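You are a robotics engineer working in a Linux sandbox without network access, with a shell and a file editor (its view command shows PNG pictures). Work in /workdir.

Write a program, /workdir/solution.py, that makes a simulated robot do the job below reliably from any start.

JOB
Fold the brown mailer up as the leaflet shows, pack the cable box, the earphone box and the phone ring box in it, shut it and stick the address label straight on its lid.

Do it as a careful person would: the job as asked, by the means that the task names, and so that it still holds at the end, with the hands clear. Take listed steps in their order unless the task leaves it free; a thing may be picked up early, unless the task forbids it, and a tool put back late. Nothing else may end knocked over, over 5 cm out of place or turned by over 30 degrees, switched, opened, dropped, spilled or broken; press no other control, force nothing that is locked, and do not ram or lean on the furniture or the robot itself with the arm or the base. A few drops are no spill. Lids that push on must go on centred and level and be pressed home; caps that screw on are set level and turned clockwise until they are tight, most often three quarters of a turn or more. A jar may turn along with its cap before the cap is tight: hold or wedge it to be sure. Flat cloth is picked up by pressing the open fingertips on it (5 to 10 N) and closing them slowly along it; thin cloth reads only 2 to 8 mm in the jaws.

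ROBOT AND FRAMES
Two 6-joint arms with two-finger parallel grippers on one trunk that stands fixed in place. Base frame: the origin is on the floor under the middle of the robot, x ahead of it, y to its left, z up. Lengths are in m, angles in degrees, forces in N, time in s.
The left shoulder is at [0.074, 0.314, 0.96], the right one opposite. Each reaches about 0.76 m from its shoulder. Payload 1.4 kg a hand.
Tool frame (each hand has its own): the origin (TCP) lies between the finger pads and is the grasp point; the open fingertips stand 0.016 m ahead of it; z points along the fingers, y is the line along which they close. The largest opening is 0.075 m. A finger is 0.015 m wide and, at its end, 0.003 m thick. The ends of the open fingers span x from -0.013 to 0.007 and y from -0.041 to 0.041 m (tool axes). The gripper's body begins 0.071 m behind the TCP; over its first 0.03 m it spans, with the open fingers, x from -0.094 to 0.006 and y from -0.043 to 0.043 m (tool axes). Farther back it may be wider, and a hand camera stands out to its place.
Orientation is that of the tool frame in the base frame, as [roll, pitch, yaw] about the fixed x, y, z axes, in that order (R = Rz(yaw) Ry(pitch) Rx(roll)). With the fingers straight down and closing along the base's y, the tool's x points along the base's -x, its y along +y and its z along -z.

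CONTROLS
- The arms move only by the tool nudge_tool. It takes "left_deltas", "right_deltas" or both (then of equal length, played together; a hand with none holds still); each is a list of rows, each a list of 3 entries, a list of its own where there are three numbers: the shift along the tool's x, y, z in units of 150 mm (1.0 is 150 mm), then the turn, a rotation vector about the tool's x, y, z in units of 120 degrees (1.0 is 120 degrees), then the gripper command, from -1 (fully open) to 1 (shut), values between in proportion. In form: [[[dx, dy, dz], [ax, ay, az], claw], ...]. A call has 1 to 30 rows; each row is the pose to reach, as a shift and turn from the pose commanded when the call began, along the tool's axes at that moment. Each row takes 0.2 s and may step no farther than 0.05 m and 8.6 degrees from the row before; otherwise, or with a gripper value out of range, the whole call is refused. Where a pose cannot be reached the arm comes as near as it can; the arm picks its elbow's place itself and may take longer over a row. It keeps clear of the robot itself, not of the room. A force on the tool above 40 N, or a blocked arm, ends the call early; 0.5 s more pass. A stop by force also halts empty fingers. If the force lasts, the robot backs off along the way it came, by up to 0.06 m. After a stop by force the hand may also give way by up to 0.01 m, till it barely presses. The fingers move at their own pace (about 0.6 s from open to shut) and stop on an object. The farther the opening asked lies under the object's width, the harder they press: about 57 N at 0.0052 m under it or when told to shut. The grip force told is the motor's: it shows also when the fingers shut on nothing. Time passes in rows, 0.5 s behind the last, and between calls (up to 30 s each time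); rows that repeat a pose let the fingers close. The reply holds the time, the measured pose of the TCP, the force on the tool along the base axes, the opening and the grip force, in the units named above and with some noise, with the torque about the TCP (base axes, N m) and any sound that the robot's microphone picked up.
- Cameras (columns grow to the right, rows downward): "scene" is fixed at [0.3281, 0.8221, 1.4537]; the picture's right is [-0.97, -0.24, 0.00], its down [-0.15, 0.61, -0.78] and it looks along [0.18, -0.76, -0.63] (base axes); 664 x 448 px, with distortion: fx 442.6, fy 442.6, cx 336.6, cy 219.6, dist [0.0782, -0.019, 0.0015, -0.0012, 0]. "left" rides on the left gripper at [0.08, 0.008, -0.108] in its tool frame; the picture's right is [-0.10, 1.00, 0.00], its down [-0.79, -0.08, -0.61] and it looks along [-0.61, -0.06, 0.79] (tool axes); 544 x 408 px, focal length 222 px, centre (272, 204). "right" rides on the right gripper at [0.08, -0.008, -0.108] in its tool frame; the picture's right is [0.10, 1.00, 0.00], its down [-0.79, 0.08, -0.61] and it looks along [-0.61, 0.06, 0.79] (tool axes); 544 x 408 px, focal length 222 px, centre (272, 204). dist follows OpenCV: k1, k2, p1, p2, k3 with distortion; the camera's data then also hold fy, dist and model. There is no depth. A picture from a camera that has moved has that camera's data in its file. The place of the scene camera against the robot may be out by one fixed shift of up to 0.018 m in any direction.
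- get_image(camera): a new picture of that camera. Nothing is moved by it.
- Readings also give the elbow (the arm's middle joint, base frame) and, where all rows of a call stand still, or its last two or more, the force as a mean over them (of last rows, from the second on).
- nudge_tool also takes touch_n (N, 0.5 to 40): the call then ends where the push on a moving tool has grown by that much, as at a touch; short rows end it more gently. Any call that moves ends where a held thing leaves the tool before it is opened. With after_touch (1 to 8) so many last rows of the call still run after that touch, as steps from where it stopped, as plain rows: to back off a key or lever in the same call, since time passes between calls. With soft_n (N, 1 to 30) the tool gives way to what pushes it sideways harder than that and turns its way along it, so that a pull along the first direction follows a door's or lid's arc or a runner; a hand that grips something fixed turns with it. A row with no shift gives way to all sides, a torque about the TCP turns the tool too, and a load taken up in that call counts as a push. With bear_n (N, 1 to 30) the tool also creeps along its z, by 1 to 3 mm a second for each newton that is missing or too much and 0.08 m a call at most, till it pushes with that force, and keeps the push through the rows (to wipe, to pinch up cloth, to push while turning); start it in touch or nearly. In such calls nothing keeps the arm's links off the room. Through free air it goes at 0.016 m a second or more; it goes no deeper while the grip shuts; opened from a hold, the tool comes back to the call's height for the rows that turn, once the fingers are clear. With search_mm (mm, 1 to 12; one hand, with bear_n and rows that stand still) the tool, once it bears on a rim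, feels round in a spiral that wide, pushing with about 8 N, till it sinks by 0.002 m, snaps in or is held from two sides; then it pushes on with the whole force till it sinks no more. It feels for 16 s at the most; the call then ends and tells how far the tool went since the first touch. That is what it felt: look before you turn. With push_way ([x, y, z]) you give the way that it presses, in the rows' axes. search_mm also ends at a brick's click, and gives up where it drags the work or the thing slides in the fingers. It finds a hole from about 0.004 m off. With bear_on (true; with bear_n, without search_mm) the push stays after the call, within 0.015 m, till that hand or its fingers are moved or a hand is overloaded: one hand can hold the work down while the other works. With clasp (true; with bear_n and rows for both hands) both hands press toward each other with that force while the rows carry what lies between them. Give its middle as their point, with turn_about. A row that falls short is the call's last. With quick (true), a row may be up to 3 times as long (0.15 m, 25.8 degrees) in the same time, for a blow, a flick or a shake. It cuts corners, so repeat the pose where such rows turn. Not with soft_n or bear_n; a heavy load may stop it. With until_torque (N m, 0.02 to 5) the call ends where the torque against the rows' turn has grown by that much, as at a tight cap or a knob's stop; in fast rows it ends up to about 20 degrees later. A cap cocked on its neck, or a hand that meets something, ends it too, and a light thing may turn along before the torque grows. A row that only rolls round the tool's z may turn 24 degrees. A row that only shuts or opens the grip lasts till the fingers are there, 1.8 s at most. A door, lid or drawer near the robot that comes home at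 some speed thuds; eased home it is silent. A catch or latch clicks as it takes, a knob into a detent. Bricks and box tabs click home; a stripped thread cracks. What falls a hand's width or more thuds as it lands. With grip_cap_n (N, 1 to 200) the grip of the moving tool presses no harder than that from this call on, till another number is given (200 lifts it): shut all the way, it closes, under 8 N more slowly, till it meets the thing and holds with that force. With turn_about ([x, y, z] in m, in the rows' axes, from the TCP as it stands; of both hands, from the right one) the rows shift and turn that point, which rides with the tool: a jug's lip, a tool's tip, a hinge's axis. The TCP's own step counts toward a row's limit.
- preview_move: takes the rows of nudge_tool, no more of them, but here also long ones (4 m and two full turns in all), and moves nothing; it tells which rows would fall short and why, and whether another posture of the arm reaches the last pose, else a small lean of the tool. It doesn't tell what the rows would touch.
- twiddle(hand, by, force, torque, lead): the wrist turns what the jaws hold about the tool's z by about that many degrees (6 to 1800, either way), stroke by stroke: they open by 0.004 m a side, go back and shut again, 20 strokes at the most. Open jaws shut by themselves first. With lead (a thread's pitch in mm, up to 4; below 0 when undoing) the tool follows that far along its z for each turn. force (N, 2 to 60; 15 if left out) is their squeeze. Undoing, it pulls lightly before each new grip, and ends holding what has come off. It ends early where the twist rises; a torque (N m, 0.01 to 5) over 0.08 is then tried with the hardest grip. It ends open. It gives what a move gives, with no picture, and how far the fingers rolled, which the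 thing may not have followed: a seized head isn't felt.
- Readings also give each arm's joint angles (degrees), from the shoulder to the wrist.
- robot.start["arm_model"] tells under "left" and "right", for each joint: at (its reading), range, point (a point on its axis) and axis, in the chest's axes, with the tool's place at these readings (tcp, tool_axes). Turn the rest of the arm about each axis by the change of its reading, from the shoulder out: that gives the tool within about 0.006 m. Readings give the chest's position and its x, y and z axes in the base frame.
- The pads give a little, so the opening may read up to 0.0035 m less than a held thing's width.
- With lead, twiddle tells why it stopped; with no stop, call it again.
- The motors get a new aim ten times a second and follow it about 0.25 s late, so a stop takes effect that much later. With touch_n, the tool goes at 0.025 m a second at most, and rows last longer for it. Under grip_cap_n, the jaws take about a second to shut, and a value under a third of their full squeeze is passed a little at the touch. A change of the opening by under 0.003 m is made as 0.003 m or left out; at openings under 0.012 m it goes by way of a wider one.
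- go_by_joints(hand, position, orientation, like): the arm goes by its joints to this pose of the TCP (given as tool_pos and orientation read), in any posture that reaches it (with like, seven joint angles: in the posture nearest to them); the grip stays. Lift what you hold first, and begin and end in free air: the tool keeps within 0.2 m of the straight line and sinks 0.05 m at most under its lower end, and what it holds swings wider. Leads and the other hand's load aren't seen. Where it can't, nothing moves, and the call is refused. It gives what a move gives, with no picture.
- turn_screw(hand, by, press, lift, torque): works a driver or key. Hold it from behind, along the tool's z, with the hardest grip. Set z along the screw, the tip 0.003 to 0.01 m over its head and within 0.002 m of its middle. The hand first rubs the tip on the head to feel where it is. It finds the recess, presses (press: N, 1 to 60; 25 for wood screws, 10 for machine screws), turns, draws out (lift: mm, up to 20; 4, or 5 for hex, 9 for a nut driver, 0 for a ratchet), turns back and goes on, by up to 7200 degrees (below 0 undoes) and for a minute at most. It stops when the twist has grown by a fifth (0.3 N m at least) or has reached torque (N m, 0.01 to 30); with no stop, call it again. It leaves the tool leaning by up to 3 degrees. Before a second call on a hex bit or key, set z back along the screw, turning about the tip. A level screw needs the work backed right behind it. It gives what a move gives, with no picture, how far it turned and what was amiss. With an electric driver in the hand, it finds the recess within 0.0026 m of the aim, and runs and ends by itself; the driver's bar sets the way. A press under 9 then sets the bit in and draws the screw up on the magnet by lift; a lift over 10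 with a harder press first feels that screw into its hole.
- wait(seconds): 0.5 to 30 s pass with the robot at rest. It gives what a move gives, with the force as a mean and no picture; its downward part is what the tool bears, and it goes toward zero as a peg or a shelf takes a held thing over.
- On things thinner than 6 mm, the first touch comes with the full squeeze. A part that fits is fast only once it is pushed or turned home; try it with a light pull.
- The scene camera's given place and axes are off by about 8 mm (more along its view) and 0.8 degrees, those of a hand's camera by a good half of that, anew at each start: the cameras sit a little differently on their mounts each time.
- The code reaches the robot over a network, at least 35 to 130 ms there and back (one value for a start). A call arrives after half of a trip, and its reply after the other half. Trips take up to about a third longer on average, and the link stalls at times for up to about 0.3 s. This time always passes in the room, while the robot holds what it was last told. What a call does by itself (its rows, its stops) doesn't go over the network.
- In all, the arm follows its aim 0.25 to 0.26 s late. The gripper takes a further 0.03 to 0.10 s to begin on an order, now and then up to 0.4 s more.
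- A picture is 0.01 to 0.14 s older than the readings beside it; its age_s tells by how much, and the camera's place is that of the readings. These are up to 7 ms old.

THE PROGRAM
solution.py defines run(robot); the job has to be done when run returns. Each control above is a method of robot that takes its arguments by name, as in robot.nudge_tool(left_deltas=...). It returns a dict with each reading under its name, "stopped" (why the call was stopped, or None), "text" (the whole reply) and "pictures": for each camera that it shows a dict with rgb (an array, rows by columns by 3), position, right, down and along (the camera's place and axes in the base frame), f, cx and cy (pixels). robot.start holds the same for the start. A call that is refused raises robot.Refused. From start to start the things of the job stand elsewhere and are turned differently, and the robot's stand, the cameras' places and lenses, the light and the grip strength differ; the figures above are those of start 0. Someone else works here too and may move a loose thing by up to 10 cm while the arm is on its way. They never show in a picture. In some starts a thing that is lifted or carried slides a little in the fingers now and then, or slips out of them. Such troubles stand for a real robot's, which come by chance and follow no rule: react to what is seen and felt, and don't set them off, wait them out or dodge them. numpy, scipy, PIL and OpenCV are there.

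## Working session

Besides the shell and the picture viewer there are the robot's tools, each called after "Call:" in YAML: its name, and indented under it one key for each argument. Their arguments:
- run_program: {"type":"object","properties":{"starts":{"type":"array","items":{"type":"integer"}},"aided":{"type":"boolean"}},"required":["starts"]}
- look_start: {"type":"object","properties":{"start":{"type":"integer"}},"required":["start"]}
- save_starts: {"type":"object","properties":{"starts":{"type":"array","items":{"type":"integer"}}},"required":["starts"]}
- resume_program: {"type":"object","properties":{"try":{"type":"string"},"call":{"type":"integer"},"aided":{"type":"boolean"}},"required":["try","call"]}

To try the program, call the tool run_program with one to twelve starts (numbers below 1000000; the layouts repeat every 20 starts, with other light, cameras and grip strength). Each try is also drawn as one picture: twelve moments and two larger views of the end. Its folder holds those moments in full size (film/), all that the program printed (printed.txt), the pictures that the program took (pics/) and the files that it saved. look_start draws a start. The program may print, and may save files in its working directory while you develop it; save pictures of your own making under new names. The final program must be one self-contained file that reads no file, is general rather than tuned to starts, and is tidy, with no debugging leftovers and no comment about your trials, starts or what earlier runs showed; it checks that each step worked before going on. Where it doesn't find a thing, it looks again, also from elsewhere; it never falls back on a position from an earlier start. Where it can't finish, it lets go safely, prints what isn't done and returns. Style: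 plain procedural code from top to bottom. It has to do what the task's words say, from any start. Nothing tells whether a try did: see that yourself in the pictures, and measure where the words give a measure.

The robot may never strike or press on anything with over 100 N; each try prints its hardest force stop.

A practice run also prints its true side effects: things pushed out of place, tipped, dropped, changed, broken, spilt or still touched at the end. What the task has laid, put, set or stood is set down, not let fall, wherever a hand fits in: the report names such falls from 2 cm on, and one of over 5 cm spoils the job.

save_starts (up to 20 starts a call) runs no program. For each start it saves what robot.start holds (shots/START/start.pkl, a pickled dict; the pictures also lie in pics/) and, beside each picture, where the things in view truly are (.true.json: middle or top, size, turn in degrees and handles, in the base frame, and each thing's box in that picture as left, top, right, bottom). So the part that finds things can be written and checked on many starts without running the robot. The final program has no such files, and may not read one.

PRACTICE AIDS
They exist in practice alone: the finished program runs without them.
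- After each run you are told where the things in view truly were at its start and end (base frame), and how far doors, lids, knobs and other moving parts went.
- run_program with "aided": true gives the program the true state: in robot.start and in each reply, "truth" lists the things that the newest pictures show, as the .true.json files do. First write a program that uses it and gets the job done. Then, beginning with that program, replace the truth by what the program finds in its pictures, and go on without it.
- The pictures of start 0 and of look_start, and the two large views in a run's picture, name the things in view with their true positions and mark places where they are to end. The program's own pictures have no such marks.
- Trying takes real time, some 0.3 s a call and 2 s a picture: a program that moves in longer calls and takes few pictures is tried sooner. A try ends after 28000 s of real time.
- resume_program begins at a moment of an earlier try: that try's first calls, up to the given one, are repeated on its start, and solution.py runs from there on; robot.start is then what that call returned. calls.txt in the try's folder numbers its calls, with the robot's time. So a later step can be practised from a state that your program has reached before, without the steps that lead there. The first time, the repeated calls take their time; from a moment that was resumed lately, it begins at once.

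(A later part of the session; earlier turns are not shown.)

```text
truly, parts that move: brown mailer front wall turns from 90 (shut) to 0 (open) degrees: 0 at the start, -0.8 to 98.1 on the way, 89.3 at the end; brown mailer back wall turns from 90 (shut) to 0 (open) degrees: -0 at the start, -0 to 161.9 on the way, 91.2 at the end; brown mailer left outer wall turns from 90 (shut) to 0 (open) degrees: -0 at the start, -1.1 to 90.8 on the way, 89.6 at the end; brown mailer left front ear turns from 90 (shut) to 0 (open) degrees: -0 at the start, -0 to 172 on the way, 89.5 at the end; brown mailer right outer wall turns from 90 (shut) to 0 (open) degrees: -0 at the start, -0 to 90.8 on the way, 89.5 at the end; brown mailer left back ear turns from 90 (shut) to 0 (open) degrees: 0 at the start, -76.5 to 172 on the way, 89.5 at the end; brown mailer right front ear turns from 90 (shut) to 0 (open) degrees: -0 at the start, -1.4 to 172 on the way, 89.5 at the end; brown mailer left wall top turns from 90 (shut) to 0 (open) degrees: -0 at the start, -0.3 to 90.3 on the way, 82.1 at the end
The mailer is folded, packed, shut and labelled.

start 506: the program ran to its end; ended at 832 s after 950 calls; force stops 0; side effects: none; picture: runs/123_start506/film.png
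truly, at the start (base frame, m): brown mailer middle [0.303, 0.051, 0.751], turned -109.0 degrees; cable box middle [0.338, 0.469, 0.762], turned 7.0 degrees; brown mailer inside top [0.306, 0.05, 0.753], turned -109.0 degrees; earphone box middle [0.343, 0.391, 0.762], turned -1.0 degrees; phone ring box middle [0.349, 0.313, 0.762], turned 10.0 degrees; address label middle [0.361, -0.315, 0.825], turned -90.0 degrees; brown mailer right outer wall middle [0.263, -0.06, 0.751], turned to -0.0 degrees (shut 90.0, open 0.0); brown mailer right front ear middle [0.192, -0.024, 0.751], turned to -0.0 degrees (shut 90.0, open 0.0); brown mailer front wall middle [0.227, 0.078, 0.751], turned to 0.0 degrees (shut 90.0, open 0.0); brown mailer right wall top middle [0.253, -0.09, 0.751], turned to -0.0 degrees (shut 90.0, open 0.0); brown mailer right back ear middle [0.341, -0.077, 0.751], turned to 0.0 degrees (shut 90.0, open 0.0); brown mailer back wall middle [0.379, 0.024, 0.751], turned to -0.0 degrees (shut 90.0, open 0.0); brown mailer right inner wall middle [0.242, -0.12, 0.751], turned to -0.0 degrees (shut 90.0, open 0.0); brown mailer left outer wall middle [0.342, 0.162, 0.751], turned to -0.0 degrees (shut 90.0, open 0.0); brown mailer right lid wing middle [0.421, -0.095, 0.751], turned to 0.0 degrees (shut 90.0, open 0.0); brown mailer left front ear middle [0.264, 0.179, 0.751], turned to -0.0 degrees (shut 90.0, open 0.0)
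truly, at the end (base frame, m): address label middle [0.411, 0.036, 0.809], turned -91.0 degrees; label feeder middle [0.405, -0.315, 0.787], turned -90.0 degrees; picking tray middle [0.343, 0.391, 0.757], turned 4.0 degrees; brown mailer left wall top middle [0.418, 0.137, 0.81], turned to 89.0 degrees (shut 90.0, open 0.0); brown mailer left outer wall middle [0.418, 0.14, 0.781], turned to 89.5 degrees (shut 90.0, open 0.0); brown mailer left inner wall middle [0.418, 0.133, 0.781], turned to 90.3 degrees (shut 90.0, open 0.0); brown mailer left lid wing middle [0.418, 0.124, 0.787], turned to 103.3 degrees (shut 90.0, open 0.0); brown mailer front wall middle [0.36, 0.056, 0.78], turned to 89.3 degrees (shut 90.0, open 0.0); brown mailer lid middle [0.412, 0.052, 0.807], turned to 91.5 degrees (shut 90.0, open 0.0); brown mailer right wall top middle [0.405, -0.033, 0.809], turned to 92.2 degrees (shut 90.0, open 0.0); brown mailer right outer wall middle [0.405, -0.036, 0.781], turned to 89.5 degrees (shut 90.0, open 0.0); brown mailer back wall middle [0.462, 0.048, 0.781], turned to 91.2 degrees (shut 90.0, open 0.0); brown mailer right inner wall middle [0.405, -0.029, 0.781], turned to 87.1 degrees (shut 90.0, open 0.0); square parcel middle [0.666, 0.355, 0.77], turned -96.0 degrees
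truly, parts that move: brown mailer right outer wall turns from 90 (shut) to 0 (open) degrees: -0 at the start, -0 to 90.5 on the way, 89.5 at the end; brown mailer right front ear turns from 90 (shut) to 0 (open) degrees: -0 at the start, -1.3 to 172 on the way, 89.5 at the end; brown mailer front wall turns from 90 (shut) to 0 (open) degrees: 0 at the start, -0.4 to 97.8 on the way, 89.3 at the end; brown mailer right wall top turns from 90 (shut) to 0 (open) degrees: -0 at the start, -0 to 98.9 on the way, 92.2 at the end; brown mailer right back ear turns from 90 (shut) to 0 (open) degrees: 0 at the start, -77.5 to 172 on the way, 89.4 at the end; brown mailer back wall turns from 90 (shut) to 0 (open) degrees: -0 at the start, -0 to 162.2 on the way, 91.2 at the end; brown mailer right inner wall turns from 90 (shut) to 0 (open) degrees: -0 at the start, -0 to 108.7 on the way, 87.1 at the end; brown mailer left outer wall turns from 90 (shut) to 0 (open) degrees: -0 at the start, -1.4 to 90.8 on the way, 89.5 at the end
The mailer is folded, packed, shut and labelled.

start 508: the program ran to its end; ended at 918 s after 1052 calls; force stops 1, the hardest at 40 N; side effects: none; picture: runs/123_start508/film.png
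truly, at the start (base frame, m): brown mailer middle [0.29, 0.091, 0.751], turned -91.0 degrees; cable box middle [0.415, 0.383, 0.762], turned 149.0 degrees; brown mailer inside top [0.294, 0.091, 0.753], turned -91.0 degrees; earphone box middle [0.458, 0.447, 0.762], turned 141.0 degrees; phone ring box middle [0.502, 0.512, 0.762], turned 152.0 degrees; address label middle [0.411, -0.265, 0.825], turned -90.0 degrees; brown mailer front wall middle [0.21, 0.092, 0.751], turned to -0.0 degrees (shut 90.0, open 0.0); brown mailer right outer wall middle [0.288, -0.027, 0.751], turned to -0.0 degrees (shut 90.0, open 0.0); brown mailer right front ear middle [0.21, -0.016, 0.751], turned to -0.0 degrees (shut 90.0, open 0.0); brown mailer left inner wall middle [0.292, 0.272, 0.751], turned to -0.0 degrees (shut 90.0, open 0.0); brown mailer right wall top middle [0.288, -0.059, 0.751], turned to -0.0 degrees (shut 90.0, open 0.0); brown mailer back wall middle [0.371, 0.09, 0.751], turned to -0.0 degrees (shut 90.0, open 0.0); brown mailer left wall top middle [0.292, 0.241, 0.751], turned to -0.0 degrees (shut 90.0, open 0.0); brown mailer right back ear middle [0.368, -0.018, 0.751], turned to 0.0 degrees (shut 90.0, open 0.0); brown mailer right inner wall middle [0.288, -0.091, 0.751], turned to -0.0 degrees (shut 90.0, open 0.0); brown mailer left outer wall middle [0.292, 0.208, 0.751], turned to -0.0 degrees (shut 90.0, open 0.0)
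truly, at the end (base frame, m): address label middle [0.415, 0.036, 0.809], turned -98.0 degrees; label feeder middle [0.454, -0.266, 0.787], turned -89.0 degrees; brown mailer left wall top middle [0.427, 0.136, 0.81], turned to 90.1 degrees (shut 90.0, open 0.0); brown mailer left outer wall middle [0.428, 0.139, 0.781], turned to 89.5 degrees (shut 90.0, open 0.0); brown mailer left inner wall middle [0.427, 0.132, 0.781], turned to 89.2 degrees (shut 90.0, open 0.0); brown mailer left lid wing middle [0.426, 0.123, 0.787], turned to 103.3 degrees (shut 90.0, open 0.0); picking tray middle [0.458, 0.447, 0.757], turned 146.0 degrees; brown mailer front wall middle [0.364, 0.058, 0.78], turned to 89.3 degrees (shut 90.0, open 0.0); brown mailer tuck flap middle [0.367, 0.058, 0.779], turned to 88.0 degrees (shut 90.0, open 0.0); brown mailer lid middle [0.416, 0.051, 0.807], turned to 91.5 degrees (shut 90.0, open 0.0); left drawer of the table middle [0.398, 0.36, 0.655], slid to 0.0 (shut 0.0, open 0.31); brown mailer right wall top middle [0.404, -0.033, 0.81], turned to 89.1 degrees (shut 90.0, open 0.0); brown mailer back wall middle [0.466, 0.045, 0.781], turned to 91.2 degrees (shut 90.0, open 0.0); brown mailer right outer wall middle [0.404, -0.036, 0.781], turned to 89.5 degrees (shut 90.0, open 0.0); brown mailer right inner wall middle [0.405, -0.029, 0.781], turned to 90.2 degrees (shut 90.0, open 0.0)
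truly, parts that move: brown mailer front wall turns from 90 (shut) to 0 (open) degrees: -0 at the start, -0 to 98.5 on the way, 89.3 at the end; brown mailer right outer wall turns from 90 (shut) to 0 (open) degrees: -0 at the start, -0 to 90.5 on the way, 89.5 at the end; brown mailer right front ear turns from 90 (shut) to 0 (open) degrees: -0 at the start, -1.3 to 171.2 on the way, 89.4 at the end; brown mailer left inner wall turns from 90 (shut) to 0 (open) degrees: -0 at the start, -0.1 to 107.5 on the way, 89.2 at the end; brown mailer right wall top turns from 90 (shut) to 0 (open) degrees: -0 at the start, -0.1 to 98.9 on the way, 89.1 at the end; brown mailer back wall turns from 90 (shut) to 0 (open) degrees: -0 at the start, -0 to 162.5 on the way, 91.2 at the end; brown mailer left wall top turns from 90 (shut) to 0 (open) degrees: -0 at the start, -0.1 to 97.3 on the way, 90.1 at the end; brown mailer right back ear turns from 90 (shut) to 0 (open) degrees: 0 at the start, -78.4 to 172 on the way, 89.4 at the end
push_flap, try 1: a hand gave way: stopped (left hand): the force on the tool passed its limit at 40 N (the readings are from after the stop); the commanded pose is now the measured one.
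The mailer is folded, packed, shut and labelled.

start 509: the program ran to its end; ended at 844 s after 996 calls; force stops 0; side effects: none; picture: runs/123_start509/film.png
truly, at the start (base frame, m): brown mailer middle [0.324, -0.079, 0.751], turned -93.0 degrees; cable box middle [0.395, 0.192, 0.762], turned -175.0 degrees; brown mailer inside top [0.328, -0.079, 0.753], turned -93.0 degrees; earphone box middle [0.392, 0.27, 0.762], turned 177.0 degrees; phone ring box middle [0.39, 0.348, 0.762], turned -172.0 degrees; address label middle [0.411, -0.415, 0.825], turned -90.0 degrees; brown mailer front wall middle [0.244, -0.074, 0.751], turned to 0.0 degrees (shut 90.0, open 0.0); brown mailer right outer wall middle [0.317, -0.196, 0.751], turned to -0.0 degrees (shut 90.0, open 0.0); brown mailer back wall middle [0.404, -0.084, 0.751], turned to -0.0 degrees (shut 90.0, open 0.0); brown mailer right front ear middle [0.239, -0.182, 0.751], turned to -0.0 degrees (shut 90.0, open 0.0); brown mailer right back ear middle [0.397, -0.191, 0.751], turned to 0.0 degrees (shut 90.0, open 0.0); brown mailer right wall top middle [0.315, -0.229, 0.751], turned to -0.0 degrees (shut 90.0, open 0.0); brown mailer left inner wall middle [0.334, 0.102, 0.751], turned to -0.0 degrees (shut 90.0, open 0.0); brown mailer left wall top middle [0.332, 0.071, 0.751], turned to -0.0 degrees (shut 90.0, open 0.0); brown mailer right inner wall middle [0.313, -0.26, 0.751], turned to -0.0 degrees (shut 90.0, open 0.0); brown mailer left outer wall middle [0.33, 0.038, 0.751], turned to -0.0 degrees (shut 90.0, open 0.0)
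truly, at the end (base frame, m): address label middle [0.409, 0.035, 0.809], turned -96.0 degrees; picking tray middle [0.392, 0.271, 0.757], turned -178.0 degrees; label feeder middle [0.455, -0.415, 0.787], turned -90.0 degrees; brown mailer left wall top middle [0.418, 0.133, 0.81], turned to 85.2 degrees (shut 90.0, open 0.0); brown mailer left outer wall middle [0.419, 0.136, 0.781], turned to 89.5 degrees (shut 90.0, open 0.0); brown mailer left inner wall middle [0.418, 0.129, 0.782], turned to 94.0 degrees (shut 90.0, open 0.0); brown mailer left lid wing middle [0.418, 0.12, 0.787], turned to 103.3 degrees (shut 90.0, open 0.0); brown mailer right wall top middle [0.399, -0.036, 0.809], turned to 90.5 degrees (shut 90.0, open 0.0); brown mailer front wall middle [0.357, 0.054, 0.78], turned to 89.3 degrees (shut 90.0, open 0.0); right drawer of the table middle [0.398, -0.39, 0.655], slid to 0.0 (shut 0.0, open 0.31); brown mailer lid middle [0.409, 0.048, 0.807], turned to 91.5 degrees (shut 90.0, open 0.0); brown mailer right outer wall middle [0.399, -0.04, 0.781], turned to 89.5 degrees (shut 90.0, open 0.0); brown mailer right inner wall middle [0.4, -0.033, 0.781], turned to 88.8 degrees (shut 90.0, open 0.0); left drawer of the table middle [0.398, 0.21, 0.655], slid to 0.0 (shut 0.0, open 0.31); brown mailer back wall middle [0.459, 0.042, 0.781], turned to 91.2 degrees (shut 90.0, open 0.0)
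truly, parts that move: brown mailer front wall turns from 90 (shut) to 0 (open) degrees: 0 at the start, -1.7 to 97.7 on the way, 89.3 at the end; brown mailer right outer wall turns from 90 (shut) to 0 (open) degrees: -0 at the start, -0 to 90.6 on the way, 89.5 at the end; brown mailer back wall turns from 90 (shut) to 0 (open) degrees: -0 at the start, -0 to 161.7 on the way, 91.2 at the end; brown mailer right front ear turns from 90 (shut) to 0 (open) degrees: -0 at the start, -1.4 to 172 on the way, 89.5 at the end; brown mailer right back ear turns from 90 (shut) to 0 (open) degrees: 0 at the start, -75.8 to 172 on the way, 89.4 at the end; brown mailer right wall top turns from 90 (shut) to 0 (open) degrees: -0 at the start, -0 to 98.8 on the way, 90.5 at the end; brown mailer left inner wall turns from 90 (shut) to 0 (open) degrees: -0 at the start, -0 to 108.7 on the way, 94 at the end; brown mailer left wall top turns from 90 (shut) to 0 (open) degrees: -0 at the start, -0.1 to 86.8 on the way, 85.2 at the end
The mailer is folded, packed, shut and labelled.

start 510: the program ran to its end; ended at 888 s after 980 calls; force stops 0; side effects: none; picture: runs/123_start510/film.png
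truly, at the start (base frame, m): brown mailer middle [0.42, -0.037, 0.751], turned -96.0 degrees; cable box middle [0.519, 0.364, 0.762], turned 41.0 degrees; brown mailer inside top [0.424, -0.037, 0.753], turned -96.0 degrees; earphone box middle [0.568, 0.303, 0.762], turned 33.0 degrees; phone ring box middle [0.616, 0.242, 0.762], turned 44.0 degrees; address label middle [0.511, -0.415, 0.825], turned -90.0 degrees; brown mailer right front ear middle [0.33, -0.135, 0.751], turned to -0.0 degrees (shut 90.0, open 0.0); brown mailer front wall middle [0.34, -0.028, 0.751], turned to 0.0 degrees (shut 90.0, open 0.0); brown mailer left front ear middle [0.353, 0.079, 0.751], turned to -0.0 degrees (shut 90.0, open 0.0); brown mailer right outer wall middle [0.407, -0.153, 0.751], turned to -0.0 degrees (shut 90.0, open 0.0); brown mailer right wall top middle [0.404, -0.185, 0.751], turned to -0.0 degrees (shut 90.0, open 0.0); brown mailer left wall top middle [0.436, 0.112, 0.751], turned to -0.0 degrees (shut 90.0, open 0.0); brown mailer left inner wall middle [0.44, 0.144, 0.751], turned to -0.0 degrees (shut 90.0, open 0.0); brown mailer left outer wall middle [0.433, 0.08, 0.751], turned to -0.0 degrees (shut 90.0, open 0.0); brown mailer right inner wall middle [0.4, -0.217, 0.751], turned to -0.0 degrees (shut 90.0, open 0.0); brown mailer right back ear middle [0.487, -0.152, 0.751], turned to 0.0 degrees (shut 90.0, open 0.0)
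truly, at the end (base frame, m): address label middle [0.405, 0.024, 0.809], turned -99.0 degrees; brown mailer left wall top middle [0.414, 0.124, 0.81], turned to 84.8 degrees (shut 90.0, open 0.0); brown mailer left outer wall middle [0.415, 0.127, 0.781], turned to 89.5 degrees (shut 90.0, open 0.0); brown mailer left inner wall middle [0.414, 0.12, 0.782], turned to 94.5 degrees (shut 90.0, open 0.0); brown mailer left lid wing middle [0.414, 0.111, 0.787], turned to 103.3 degrees (shut 90.0, open 0.0); brown mailer right wall top middle [0.392, -0.045, 0.81], turned to 85.5 degrees (shut 90.0, open 0.0); brown mailer front wall middle [0.352, 0.046, 0.78], turned to 89.3 degrees (shut 90.0, open 0.0); label feeder middle [0.555, -0.415, 0.787], turned -90.0 degrees; brown mailer lid middle [0.403, 0.039, 0.807], turned to 91.5 degrees (shut 90.0, open 0.0); brown mailer right outer wall middle [0.391, -0.048, 0.781], turned to 89.5 degrees (shut 90.0, open 0.0); brown mailer right inner wall middle [0.392, -0.041, 0.782], turned to 93.8 degrees (shut 90.0, open 0.0); picking tray middle [0.568, 0.303, 0.757], turned 38.0 degrees; brown mailer back wall middle [0.453, 0.033, 0.781], turned to 91.2 degrees (shut 90.0, open 0.0); right drawer of the table middle [0.498, -0.39, 0.655], slid to 0.0 (shut 0.0, open 0.31); left drawer of the table middle [0.498, 0.21, 0.655], slid to 0.0 (shut 0.0, open 0.31)
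truly, parts that move: brown mailer right front ear turns from 90 (shut) to 0 (open) degrees: -0 at the start, -1.4 to 172 on the way, 89.5 at the end; brown mailer front wall turns from 90 (shut) to 0 (open) degrees: 0 at the start, -0.6 to 96.9 on the way, 89.3 at the end; brown mailer left front ear turns from 90 (shut) to 0 (open) degrees: -0 at the start, -0 to 172 on the way, 89.4 at the end; brown mailer right outer wall turns from 90 (shut) to 0 (open) degrees: -0 at the start, -0.1 to 90 on the way, 89.5 at the end; brown mailer right wall top turns from 90 (shut) to 0 (open) degrees: -0 at the start, -0 to 98.3 on the way, 85.5 at the end; brown mailer left wall top turns from 90 (shut) to 0 (open) degrees: -0 at the start, -0.2 to 85.2 on the way, 84.8 at the end; brown mailer left inner wall turns from 90 (shut) to 0 (open) degrees: -0 at the start, -0 to 111 on the way, 94.5 at the end; brown mailer left outer wall turns from 90 (shut) to 0 (open) degrees: -0 at the start, -3 to 90.7 on the way, 89.5 at the end
The mailer is folded, packed, shut and labelled.

start 511: the program ran to its end; ended at 928 s after 1054 calls; force stops 1, the hardest at 40 N; side effects: none; picture: runs/123_start511/film.png
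truly, at the start (base frame, m): brown mailer middle [0.341, 0.075, 0.751], turned -102.0 degrees; cable box middle [0.5, 0.383, 0.762], turned -115.0 degrees; brown mailer inside top [0.345, 0.075, 0.753], turned -102.0 degrees; earphone box middle [0.431, 0.42, 0.762], turned -123.0 degrees; phone ring box middle [0.362, 0.457, 0.762], turned -112.0 degrees; address label middle [0.461, -0.265, 0.825], turned -90.0 degrees; brown mailer right front ear middle [0.241, -0.013, 0.751], turned to -0.0 degrees (shut 90.0, open 0.0); brown mailer right outer wall middle [0.316, -0.039, 0.751], turned to -0.0 degrees (shut 90.0, open 0.0); brown mailer right wall top middle [0.31, -0.071, 0.751], turned to -0.0 degrees (shut 90.0, open 0.0); brown mailer right inner wall middle [0.303, -0.102, 0.751], turned to -0.0 degrees (shut 90.0, open 0.0); brown mailer front wall middle [0.263, 0.092, 0.751], turned to -0.0 degrees (shut 90.0, open 0.0); brown mailer right back ear middle [0.396, -0.046, 0.751], turned to 0.0 degrees (shut 90.0, open 0.0); brown mailer back wall middle [0.42, 0.059, 0.751], turned to -0.0 degrees (shut 90.0, open 0.0); brown mailer left front ear middle [0.286, 0.197, 0.751], turned to -0.0 degrees (shut 90.0, open 0.0); brown mailer right lid wing middle [0.477, -0.054, 0.751], turned to 0.0 degrees (shut 90.0, open 0.0); brown mailer left outer wall middle [0.366, 0.19, 0.751], turned to -0.0 degrees (shut 90.0, open 0.0)
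truly, at the end (base frame, m): address label middle [0.414, 0.027, 0.809], turned -105.0 degrees; picking tray middle [0.431, 0.42, 0.757], turned -118.0 degrees; brown mailer left wall top middle [0.436, 0.125, 0.81], turned to 88.4 degrees (shut 90.0, open 0.0); brown mailer left outer wall middle [0.437, 0.128, 0.781], turned to 89.5 degrees (shut 90.0, open 0.0); brown mailer left inner wall middle [0.436, 0.121, 0.782], turned to 90.9 degrees (shut 90.0, open 0.0); label feeder middle [0.505, -0.265, 0.787], turned -90.0 degrees; brown mailer left lid wing middle [0.434, 0.112, 0.787], turned to 103.3 degrees (shut 90.0, open 0.0); brown mailer front wall middle [0.365, 0.055, 0.78], turned to 89.3 degrees (shut 90.0, open 0.0); brown mailer lid middle [0.416, 0.042, 0.807], turned to 91.5 degrees (shut 90.0, open 0.0); brown mailer right wall top middle [0.395, -0.041, 0.81], turned to 89.5 degrees (shut 90.0, open 0.0); brown mailer right outer wall middle [0.394, -0.044, 0.781], turned to 89.5 degrees (shut 90.0, open 0.0); brown mailer right inner wall middle [0.396, -0.037, 0.781], turned to 89.8 degrees (shut 90.0, open 0.0); right drawer of the table middle [0.448, -0.24, 0.655], slid to 0.0 (shut 0.0, open 0.31); brown mailer back wall middle [0.465, 0.03, 0.781], turned to 91.2 degrees (shut 90.0, open 0.0)
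truly, parts that move: brown mailer right front ear turns from 90 (shut) to 0 (open) degrees: -0 at the start, -1.5 to 171.8 on the way, 89.4 at the end; brown mailer right outer wall turns from 90 (shut) to 0 (open) degrees: -0 at the start, -0 to 90.7 on the way, 89.5 at the end; brown mailer right wall top turns from 90 (shut) to 0 (open) degrees: -0 at the start, -0 to 98.8 on the way, 89.5 at the end; brown mailer right inner wall turns from 90 (shut) to 0 (open) degrees: -0 at the start, -0 to 108.7 on the way, 89.8 at the end; brown mailer front wall turns from 90 (shut) to 0 (open) degrees: -0 at the start, -0.3 to 97.9 on the way, 89.3 at the end; brown mailer right back ear turns from 90 (shut) to 0 (open) degrees: 0 at the start, -77.6 to 172 on the way, 89.5 at the end; brown mailer back wall turns from 90 (shut) to 0 (open) degrees: -0 at the start, -0 to 162.2 on the way, 91.2 at the end; brown mailer left front ear turns from 90 (shut) to 0 (open) degrees: -0 at the start, -1.1 to 172 on the way, 89.4 at the end
roll_side, try 1: a move was stopped: stopped in row 2 (right hand): the force on the tool passed its limit at 40 N (the readings are from after the stop); the commanded pose is now the measured one.
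The mailer is folded, packed, shut and labelled.

start 512: the program ran to its end; ended at 865 s after 1049 calls; force stops 0; side effects: none; picture: runs/123_start512/film.png
truly, at the start (base frame, m): brown mailer middle [0.382, -0.059, 0.751], turned -68.0 degrees; cable box middle [0.459, 0.383, 0.762], turned -29.0 degrees; brown mailer inside top [0.386, -0.058, 0.753], turned -68.0 degrees; earphone box middle [0.417, 0.317, 0.762], turned -37.0 degrees; phone ring box middle [0.375, 0.251, 0.762], turned -26.0 degrees; address label middle [0.411, -0.415, 0.825], turned -90.0 degrees; brown mailer front wall middle [0.308, -0.09, 0.751], turned to 0.0 degrees (shut 90.0, open 0.0); brown mailer left front ear middle [0.268, 0.01, 0.751], turned to -0.0 degrees (shut 90.0, open 0.0); brown mailer left inner wall middle [0.313, 0.109, 0.751], turned to -0.0 degrees (shut 90.0, open 0.0); brown mailer left wall top middle [0.325, 0.08, 0.751], turned to -0.0 degrees (shut 90.0, open 0.0); brown mailer left back ear middle [0.414, 0.07, 0.751], turned to 0.0 degrees (shut 90.0, open 0.0); brown mailer left outer wall middle [0.337, 0.05, 0.751], turned to -0.0 degrees (shut 90.0, open 0.0); picking tray middle [0.417, 0.317, 0.757], turned -32.0 degrees; brown mailer right front ear middle [0.349, -0.189, 0.751], turned to -0.0 degrees (shut 90.0, open 0.0); brown mailer left lid wing middle [0.493, 0.092, 0.751], turned to 0.0 degrees (shut 90.0, open 0.0); brown mailer right outer wall middle [0.426, -0.168, 0.751], turned to -0.0 degrees (shut 90.0, open 0.0)
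truly, at the end (base frame, m): address label middle [0.421, 0.016, 0.809], turned -97.0 degrees; picking tray middle [0.417, 0.32, 0.757], turned -32.0 degrees; label feeder middle [0.455, -0.415, 0.787], turned -90.0 degrees; brown mailer left wall top middle [0.428, 0.109, 0.81], turned to 83.0 degrees (shut 90.0, open 0.0); brown mailer left outer wall middle [0.429, 0.112, 0.781], turned to 89.6 degrees (shut 90.0, open 0.0); brown mailer left inner wall middle [0.427, 0.105, 0.782], turned to 96.2 degrees (shut 90.0, open 0.0); brown mailer left lid wing middle [0.427, 0.096, 0.787], turned to 103.3 degrees (shut 90.0, open 0.0); brown mailer right wall top middle [0.403, -0.059, 0.81], turned to 90.2 degrees (shut 90.0, open 0.0); brown mailer right outer wall middle [0.402, -0.063, 0.781], turned to 89.5 degrees (shut 90.0, open 0.0); brown mailer front wall middle [0.364, 0.033, 0.78], turned to 89.3 degrees (shut 90.0, open 0.0); brown mailer right inner wall middle [0.403, -0.056, 0.781], turned to 89.1 degrees (shut 90.0, open 0.0); brown mailer lid middle [0.416, 0.025, 0.807], turned to 91.5 degrees (shut 90.0, open 0.0); left drawer of the table middle [0.398, 0.21, 0.655], slid to 0.0 (shut 0.0, open 0.31); brown mailer right lid wing middle [0.406, -0.047, 0.787], turned to 103.1 degrees (shut 90.0, open 0.0); brown mailer back wall middle [0.466, 0.017, 0.781], turned to 91.2 degrees (shut 90.0, open 0.0)
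truly, parts that move: brown mailer front wall turns from 90 (shut) to 0 (open) degrees: 0 at the start, -0.8 to 97.4 on the way, 89.3 at the end; brown mailer left front ear turns from 90 (shut) to 0 (open) degrees: -0 at the start, -0 to 172 on the way, 89.5 at the end; brown mailer left inner wall turns from 90 (shut) to 0 (open) degrees: -0 at the start, -0 to 108.3 on the way, 96.2 at the end; brown mailer left wall top turns from 90 (shut) to 0 (open) degrees: -0 at the start, -0.1 to 84.1 on the way, 83 at the end; brown mailer left back ear turns from 90 (shut) to 0 (open) degrees: 0 at the start, -44.2 to 172 on the way, 89.5 at the end; brown mailer left outer wall turns from 90 (shut) to 0 (open) degrees: -0 at the start, -1.7 to 90.6 on the way, 89.6 at the end; brown mailer right front ear turns from 90 (shut) to 0 (open) degrees: -0 at the start, -1.4 to 172 on the way, 89.5 at the end; brown mailer left lid wing turns from 90 (shut) to 0 (open) degrees: 0 at the start, -0.2 to 172 on the way, 103.3 at the end
The mailer is folded, packed, shut and labelled.

start 514: the program ran to its end; ended at 847 s after 982 calls; force stops 0; side effects: none; picture: runs/123_start514/film.png
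truly, at the start (base frame, m): brown mailer middle [0.242, -0.047, 0.751], turned -73.0 degrees; cable box middle [0.473, 0.324, 0.762], turned -73.0 degrees; brown mailer inside top [0.246, -0.046, 0.753], turned -73.0 degrees; earphone box middle [0.397, 0.305, 0.762], turned -81.0 degrees; phone ring box middle [0.321, 0.286, 0.762], turned -70.0 degrees; address label middle [0.361, -0.365, 0.825], turned -90.0 degrees; brown mailer right back ear middle [0.349, -0.127, 0.751], turned to 0.0 degrees (shut 90.0, open 0.0); brown mailer back wall middle [0.319, -0.024, 0.751], turned to -0.0 degrees (shut 90.0, open 0.0); brown mailer right outer wall middle [0.276, -0.159, 0.751], turned to -0.0 degrees (shut 90.0, open 0.0); brown mailer right lid wing middle [0.423, -0.095, 0.751], turned to 0.0 degrees (shut 90.0, open 0.0); brown mailer right wall top middle [0.285, -0.19, 0.751], turned to -0.0 degrees (shut 90.0, open 0.0); brown mailer lid middle [0.395, -0.001, 0.751], turned to -0.0 degrees (shut 90.0, open 0.0); brown mailer right inner wall middle [0.294, -0.221, 0.751], turned to -0.0 degrees (shut 90.0, open 0.0); brown mailer right front ear middle [0.197, -0.172, 0.751], turned to -0.0 degrees (shut 90.0, open 0.0); brown mailer front wall middle [0.165, -0.07, 0.751], turned to 0.0 degrees (shut 90.0, open 0.0); brown mailer left back ear middle [0.287, 0.079, 0.751], turned to 0.0 degrees (shut 90.0, open 0.0)
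truly, at the end (base frame, m): brown mailer middle [0.408, 0.026, 0.751], turned -105.0 degrees; address label middle [0.408, 0.01, 0.809], turned -102.0 degrees; label feeder middle [0.405, -0.365, 0.787], turned -90.0 degrees; picking tray middle [0.397, 0.305, 0.757], turned -76.0 degrees; brown mailer left wall top middle [0.43, 0.108, 0.81], turned to 85.3 degrees (shut 90.0, open 0.0); brown mailer left outer wall middle [0.431, 0.111, 0.781], turned to 89.5 degrees (shut 90.0, open 0.0); brown mailer left inner wall middle [0.429, 0.104, 0.782], turned to 93.9 degrees (shut 90.0, open 0.0); brown mailer left lid wing middle [0.428, 0.095, 0.787], turned to 103.3 degrees (shut 90.0, open 0.0); brown mailer right wall top middle [0.386, -0.057, 0.81], turned to 87.9 degrees (shut 90.0, open 0.0); brown mailer front wall middle [0.358, 0.039, 0.78], turned to 89.3 degrees (shut 90.0, open 0.0); brown mailer right outer wall middle [0.385, -0.06, 0.781], turned to 89.5 degrees (shut 90.0, open 0.0); brown mailer lid middle [0.408, 0.026, 0.807], turned to 91.5 degrees (shut 90.0, open 0.0); brown mailer right inner wall middle [0.387, -0.053, 0.782], turned to 91.4 degrees (shut 90.0, open 0.0); brown mailer back wall middle [0.457, 0.012, 0.781], turned to 91.2 degrees (shut 90.0, open 0.0); square parcel middle [0.666, 0.305, 0.77], turned -96.0 degrees
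truly, parts that move: brown mailer right back ear turns from 90 (shut) to 0 (open) degrees: 0 at the start, -77.9 to 172 on the way, 89.4 at the end; brown mailer back wall turns from 90 (shut) to 0 (open) degrees: -0 at the start, -0 to 162.3 on the way, 91.2 at the end; brown mailer right outer wall turns from 90 (shut) to 0 (open) degrees: -0 at the start, -0 to 90.5 on the way, 89.5 at the end; brown mailer right lid wing turns from 90 (shut) to 0 (open) degrees: 0 at the start, -7.2 to 172 on the way, 103.2 at the end; brown mailer right wall top turns from 90 (shut) to 0 (open) degrees: -0 at the start, -0 to 98.3 on the way, 87.9 at the end; brown mailer lid turns from 90 (shut) to 0 (open) degrees: -0 at the start, -1.9 to 91.5 on the way, 91.5 at the end; brown mailer right inner wall turns from 90 (shut) to 0 (open) degrees: -0 at the start, -0 to 108.9 on the way, 91.4 at the end; brown mailer right front ear turns from 90 (shut) to 0 (open) degrees: -0 at the start, -1.4 to 172 on the way, 89.4 at the end
The mailer is folded, packed, shut and labelled.

start 515: the program ran to its end; ended at 624 s after 662 calls; force stops 0; side effects: none; picture: runs/123_start515/film.png
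truly, at the start (base frame, m): brown mailer middle [0.249, -0.083, 0.751], turned -104.0 degrees; cable box middle [0.235, 0.235, 0.762], turned 80.0 degrees; brown mailer inside top [0.253, -0.084, 0.753], turned -104.0 degrees; earphone box middle [0.311, 0.217, 0.762], turned 72.0 degrees; phone ring box middle [0.386, 0.199, 0.762], turned 83.0 degrees; address label middle [0.361, -0.465, 0.825], turned -90.0 degrees; brown mailer right back ear middle [0.3, -0.206, 0.751], turned to 0.0 degrees (shut 90.0, open 0.0); brown mailer right lid wing middle [0.381, -0.216, 0.751], turned to 0.0 degrees (shut 90.0, open 0.0); brown mailer back wall middle [0.327, -0.102, 0.751], turned to -0.0 degrees (shut 90.0, open 0.0); brown mailer lid middle [0.404, -0.121, 0.751], turned to -0.0 degrees (shut 90.0, open 0.0); brown mailer right outer wall middle [0.221, -0.197, 0.751], turned to -0.0 degrees (shut 90.0, open 0.0); brown mailer right wall top middle [0.213, -0.229, 0.751], turned to -0.0 degrees (shut 90.0, open 0.0); brown mailer right inner wall middle [0.206, -0.259, 0.751], turned to -0.0 degrees (shut 90.0, open 0.0); brown mailer left inner wall middle [0.291, 0.093, 0.751], turned to -0.0 degrees (shut 90.0, open 0.0); brown mailer tuck flap middle [0.477, -0.138, 0.751], turned to -0.0 degrees (shut 90.0, open 0.0); brown mailer left wall top middle [0.284, 0.063, 0.751], turned to -0.0 degrees (shut 90.0, open 0.0)
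truly, at the end (base frame, m): brown mailer middle [0.407, -0.079, 0.751], turned -110.0 degrees; cable box middle [0.424, -0.043, 0.761], turned -21.0 degrees; brown mailer inside top [0.411, -0.08, 0.753], turned -110.0 degrees; earphone box middle [0.243, 0.222, 0.762], turned 71.0 degrees; phone ring box middle [0.386, 0.199, 0.762], turned 83.0 degrees; address label middle [0.361, -0.465, 0.825], turned -90.0 degrees; brown mailer right lid wing middle [0.423, -0.189, 0.86], turned to -1.3 degrees (shut 90.0, open 0.0); picking tray middle [0.311, 0.217, 0.757], turned 77.0 degrees; brown mailer right wall top middle [0.379, -0.159, 0.81], turned to 87.2 degrees (shut 90.0, open 0.0); label feeder middle [0.405, -0.465, 0.787], turned -90.0 degrees; brown mailer right outer wall middle [0.378, -0.162, 0.781], turned to 89.5 degrees (shut 90.0, open 0.0); brown mailer right inner wall middle [0.38, -0.155, 0.782], turned to 92.1 degrees (shut 90.0, open 0.0); brown mailer tuck flap middle [0.456, -0.096, 0.935], turned to 0.7 degrees (shut 90.0, open 0.0); brown mailer lid middle [0.456, -0.096, 0.859], turned to -0.9 degrees (shut 90.0, open 0.0); brown mailer front wall middle [0.359, -0.061, 0.78], turned to 90.7 degrees (shut 90.0, open 0.0); brown mailer back wall middle [0.456, -0.096, 0.781], turned to 90.4 degrees (shut 90.0, open 0.0)
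truly, parts that move: brown mailer right back ear turns from 90 (shut) to 0 (open) degrees: 0 at the start, -77.7 to 172 on the way, 89.5 at the end; brown mailer right lid wing turns from 90 (shut) to 0 (open) degrees: 0 at the start, -6.6 to 0 on the way, -1.3 at the end; brown mailer back wall turns from 90 (shut) to 0 (open) degrees: -0 at the start, -0 to 162.3 on the way, 90.4 at the end; brown mailer lid turns from 90 (shut) to 0 (open) degrees: -0 at the start, -1.9 to 11.4 on the way, -0.9 at the end; brown mailer right outer wall turns from 90 (shut) to 0 (open) degrees: -0 at the start, -0 to 90.8 on the way, 89.5 at the end; brown mailer right wall top turns from 90 (shut) to 0 (open) degrees: -0 at the start, -0.1 to 98.4 on the way, 87.2 at the end; brown mailer right inner wall turns from 90 (shut) to 0 (open) degrees: -0 at the start, -0 to 98.8 on the way, 92.1 at the end; brown mailer left inner wall turns from 90 (shut) to 0 (open) degrees: -0 at the start, -0 to 111.2 on the way, 98.1 at the end
pack, try 1: left hand would fall short: row 2 (row 2: the arm would meet the robot's body; short by 0.022 m and 0.0 degrees; no clear posture reaches the last pose from here; it does with the tool turned by [5.0, 14.0, 0.0] degrees about the base axes).
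pack, try 2: left hand would fall short: row 4, 5 (row 4: the arm would meet the robot's body; short by 0.01 m and 2.0 degrees; no clear posture reaches the last pose from here; it does with the tool turned by [5.0, 14.0, 0.0] degrees about the base axes).
pack, try 3: left hand would fall short: row 4, 5 (row 4: the arm would meet the robot's body; short by 0.01 m and 2.0 degrees; no clear posture reaches the last pose from here; it does with the tool turned by [5.0, 14.0, 0.0] degrees about the base axes).
Not done: pack earphone box, pack phone ring box, ready lid, fold flap, fold wing right, fold wing left, shut lid, stick label

start 519: the program ran to its end; ended at 870 s after 980 calls; force stops 0; side effects: none; picture: runs/123_start519/film.png
truly, at the start (base frame, m): brown mailer middle [0.311, 0.054, 0.751], turned -80.0 degrees; cable box middle [0.373, 0.35, 0.762], turned 155.0 degrees; brown mailer inside top [0.314, 0.055, 0.753], turned -80.0 degrees; earphone box middle [0.41, 0.419, 0.762], turned 147.0 degrees; phone ring box middle [0.446, 0.488, 0.762], turned 158.0 degrees; address label middle [0.406, -0.354, 0.825], turned -91.0 degrees; brown mailer front wall middle [0.232, 0.04, 0.751], turned to 0.0 degrees (shut 90.0, open 0.0); brown mailer right front ear middle [0.251, -0.066, 0.751], turned to -0.0 degrees (shut 90.0, open 0.0); brown mailer right outer wall middle [0.331, -0.062, 0.751], turned to -0.0 degrees (shut 90.0, open 0.0); brown mailer left front ear middle [0.214, 0.146, 0.751], turned to -0.0 degrees (shut 90.0, open 0.0); brown mailer back wall middle [0.39, 0.068, 0.751], turned to -0.0 degrees (shut 90.0, open 0.0); brown mailer left outer wall middle [0.29, 0.17, 0.751], turned to -0.0 degrees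 (shut 90.0, open 0.0); brown mailer right wall top middle [0.336, -0.094, 0.751], turned to -0.0 degrees (shut 90.0, open 0.0); brown mailer right back ear middle [0.407, -0.038, 0.751], turned to 0.0 degrees (shut 90.0, open 0.0); brown mailer left wall top middle [0.285, 0.201, 0.751], turned to -0.0 degrees (shut 90.0, open 0.0); brown mailer left back ear middle [0.37, 0.173, 0.751], turned to 0.0 degrees (shut 90.0, open 0.0)
truly, at the end (base frame, m): address label middle [0.396, 0.015, 0.809], turned -100.0 degrees; label feeder middle [0.45, -0.355, 0.787], turned -91.0 degrees; picking tray middle [0.41, 0.419, 0.757], turned 152.0 degrees; brown mailer left wall top middle [0.409, 0.119, 0.81], turned to 86.3 degrees (shut 90.0, open 0.0); brown mailer left outer wall middle [0.41, 0.122, 0.781], turned to 89.5 degrees (shut 90.0, open 0.0); brown mailer left inner wall middle [0.408, 0.115, 0.782], turned to 93.0 degrees (shut 90.0, open 0.0); brown mailer left lid wing middle [0.408, 0.106, 0.787], turned to 103.3 degrees (shut 90.0, open 0.0); brown mailer right wall top middle [0.382, -0.049, 0.81], turned to 89.8 degrees (shut 90.0, open 0.0); brown mailer front wall middle [0.344, 0.043, 0.78], turned to 89.3 degrees (shut 90.0, open 0.0); brown mailer lid middle [0.396, 0.035, 0.807], turned to 91.5 degrees (shut 90.0, open 0.0); brown mailer right outer wall middle [0.382, -0.052, 0.781], turned to 89.5 degrees (shut 90.0, open 0.0); brown mailer right inner wall middle [0.383, -0.045, 0.781], turned to 89.5 degrees (shut 90.0, open 0.0); brown mailer back wall middle [0.446, 0.027, 0.781], turned to 91.2 degrees (shut 90.0, open 0.0)
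truly, parts that move: brown mailer front wall turns from 90 (shut) to 0 (open) degrees: 0 at the start, -0.1 to 97.2 on the way, 89.3 at the end; brown mailer right front ear turns from 90 (shut) to 0 (open) degrees: -0 at the start, -1.1 to 172 on the way, 89.5 at the end; brown mailer right outer wall turns from 90 (shut) to 0 (open) degrees: -0 at the start, -0 to 90.7 on the way, 89.5 at the end; brown mailer left front ear turns from 90 (shut) to 0 (open) degrees: -0 at the start, -0 to 172 on the way, 89.4 at the end; brown mailer back wall turns from 90 (shut) to 0 (open) degrees: -0 at the start, -0 to 162.3 on the way, 91.2 at the end; brown mailer left outer wall turns from 90 (shut) to 0 (open) degrees: -0 at the start, -2.4 to 90.7 on the way, 89.5 at the end; brown mailer right wall top turns from 90 (shut) to 0 (open) degrees: -0 at the start, -0 to 98.9 on the way, 89.8 at the end; brown mailer right back ear turns from 90 (shut) to 0 (open) degrees: 0 at the start, -77.7 to 172 on the way, 89.5 at the end
The mailer is folded, packed, shut and labelled.
```

```bash
cd /workdir; ls runs/123_start501/pics | grep png | tail -42 | tr '\n' ' '; tail -135 runs/123_start501/calls.txt | grep -v preview | awk '{printf "%s %s %s; ",$1,$2,substr($4,1,5)}'
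```

```text
547_left.png 548_right.png 549_scene.png 552_left.png 553_right.png 554_scene.png 590_left.png 591_right.png 592_scene.png 603_left.png 604_right.png 605_scene.png 612_left.png 613_right.png 614_scene.png 619_left.png 620_right.png 621_scene.png 624_left.png 625_scene.png 630_left.png 631_scene.png 652_left.png 653_right.png 654_scene.png 655_left.png 656_scene.png 659_left.png 660_scene.png 665_left.png 666_scene.png 687_left.png 688_right.png 689_scene.png 690_left.png 691_scene.png 694_left.png 695_scene.png 700_left.png 701_scene.png 708_left.png 709_scene.png 574 580.5 nudge; 575 580.6 get_i; 576 580.8 get_i; 577 580.9 get_i; 579 585.2 nudge; 581 586.2 nudge; 583 589.7 nudge; 584 589.9 get_i; 585 590.0 get_i; 586 590.1 get_i; 588 592.3 nudge; 590 595.1 nudge; 591 595.3 get_i; 592 595.4 get_i; 593 595.5 get_i; 595 596.7 nudge; 596 596.8 get_i; 597 597.0 get_i; 599 599.5 nudge; 601 600.8 nudge; 602 601.0 get_i; 603 601.1 get_i; 605 602.6 nudge; 607 603.6 nudge; 609 604.9 nudge; 611 607.6 nudge; 613 609.9 nudge; 615 610.8 nudge; 617 611.8 nudge; 619 615.1 nudge; 621 618.7 nudge; 623 620.7 nudge; 624 620.8 get_i; 625 620.9 get_i; 626 621.1 get_i; 627 622.5 get_i; 628 622.7 get_i; 630 623.7 nudge; 631 623.8 get_i; 632 624.0 get_i; 634 626.5 nudge; 636 627.8 nudge; 637 628.0 get_i; 638 628.1 get_i; 640 629.6 nudge; 642 630.6 nudge; 644 631.9 nudge; 646 634.7 nudge; 648 636.8 nudge; 650 640.2 nudge; 652 641.1 nudge; 654 642.1 nudge; 656 645.7 nudge; 658 647.7 nudge; 659 647.9 get_i; 660 648.0 get_i; 661 648.1 get_i; 662 649.6 get_i; 663 649.8 get_i; 665 650.9 nudge; 666 651.0 get_i; 667 651.1 get_i; 669 653.8 nudge; 671 655.2 nudge; 672 655.3 get_i; 673 655.4 get_i; 675 657.1 nudge; 677 658.6 nudge; 679 660.0 nudge; 680 660.1 get_i; 681 660.2 get_i; 683 661.9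 nudge; 685 662.8 nudge; 687 664.2 nudge; 689 666.9 nudge; 691 668.9 nudge; 693 672.8 nudge; 695 673.8 nudge; 697 674.7 nudge; 699 678.3 nudge; 701 680.3 nudge; 703 686.0 nudge; 705 689.0 nudge; 707 691.1 nudge; 
```

View /workdir/runs/123_start501/film.png

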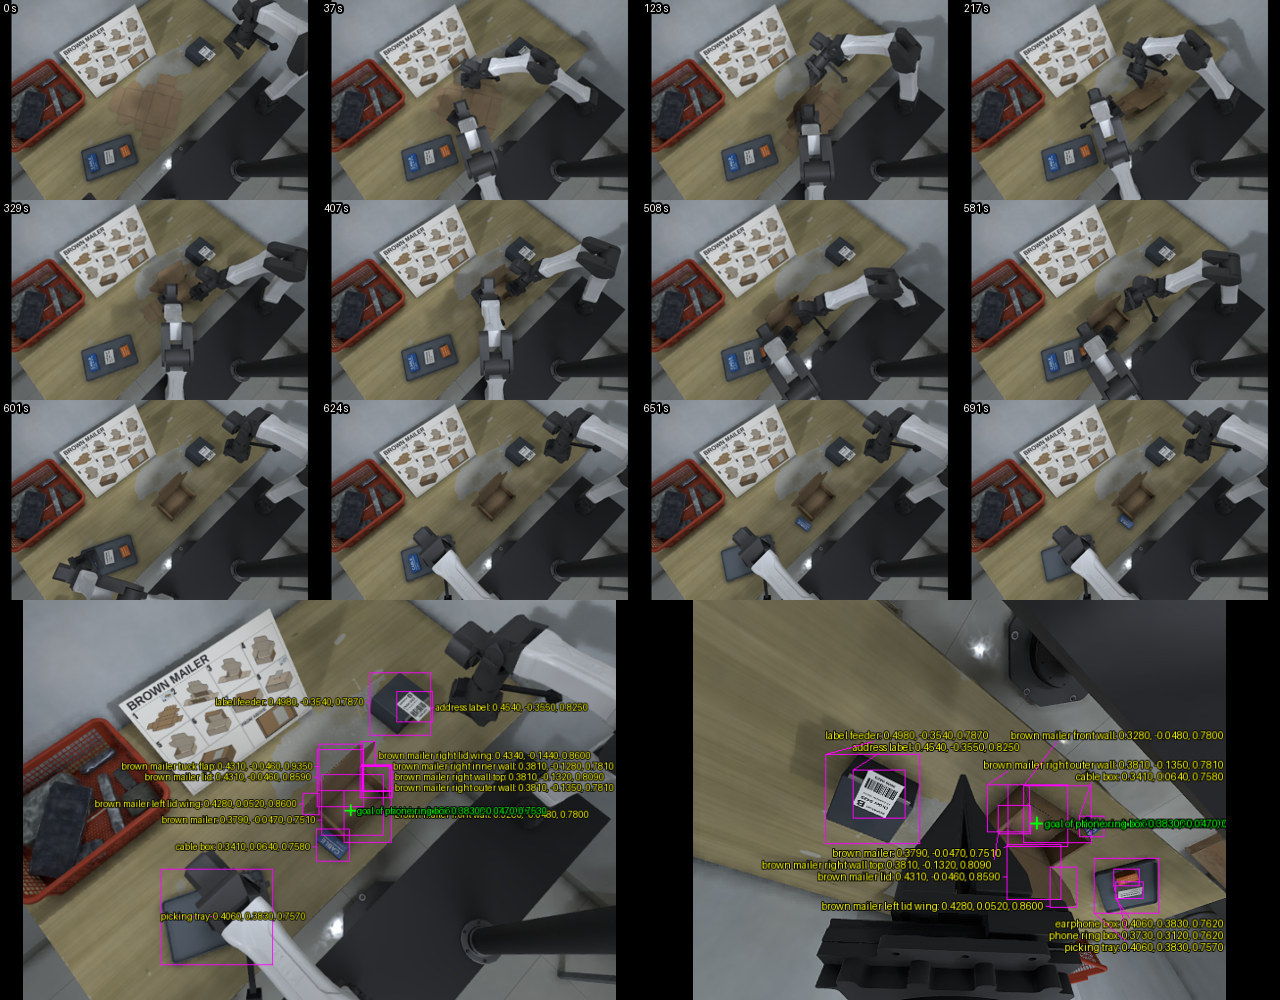

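```bash
cd /workdir && python3 - <<'E'
import cv2,numpy as np
T=[cv2.imread('runs/123_start501/pics/%d_left.png'%n) for n in (630,659,665,694,700,708)]
im=np.vstack([np.hstack(T[:3]),np.hstack(T[3:])]); cv2.imwrite('v/a.png',(255*(im/255.)**.7).astype(np.uint8))
E
grep -lE "slipped out" runs/*/log.txt runs/*/printed.txt | while read f; do echo "$f: $(grep -hE 'slipped out|left the tool' $f | cut -c1-70 | tr '\n' ';')"; done; ls runs/123_start501; head -c 600 runs/123_start501/pics/700_left.json
```

```text
runs/102_start104/printed.txt: pack, try 1: the phone ring box slipped out.;
runs/102_start117/printed.txt: pack, try 1: the phone ring box slipped out.;
runs/119_start409/printed.txt: pack, try 1: the earphone box slipped out.;
runs/121_start409/printed.txt: pack, try 3: the cable box slipped out.;
runs/122_start409/printed.txt:    stop stopped in row 6 (left hand): the held thing left the tool; th;pack, try 1: the phone ring box slipped out.;
runs/123_start501/printed.txt: pack, try 1: the cable box slipped out.;pack, try 2: the cable box slipped out.;pack, try 3: the cable box slipped out.;
calls.txt
film
film.png
pics
printed.txt
solution.py
{"position": [0.2198, 0.081, 0.8704], "right": [-0.0251, 0.9971, 0.0724], "down": [0.512, -0.0493, 0.8576], "along": [0.8586, 0.0586, -0.5093], "f": 222.2, "cx": 272.0, "cy": 204.0, "age_s": 0.023}
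```

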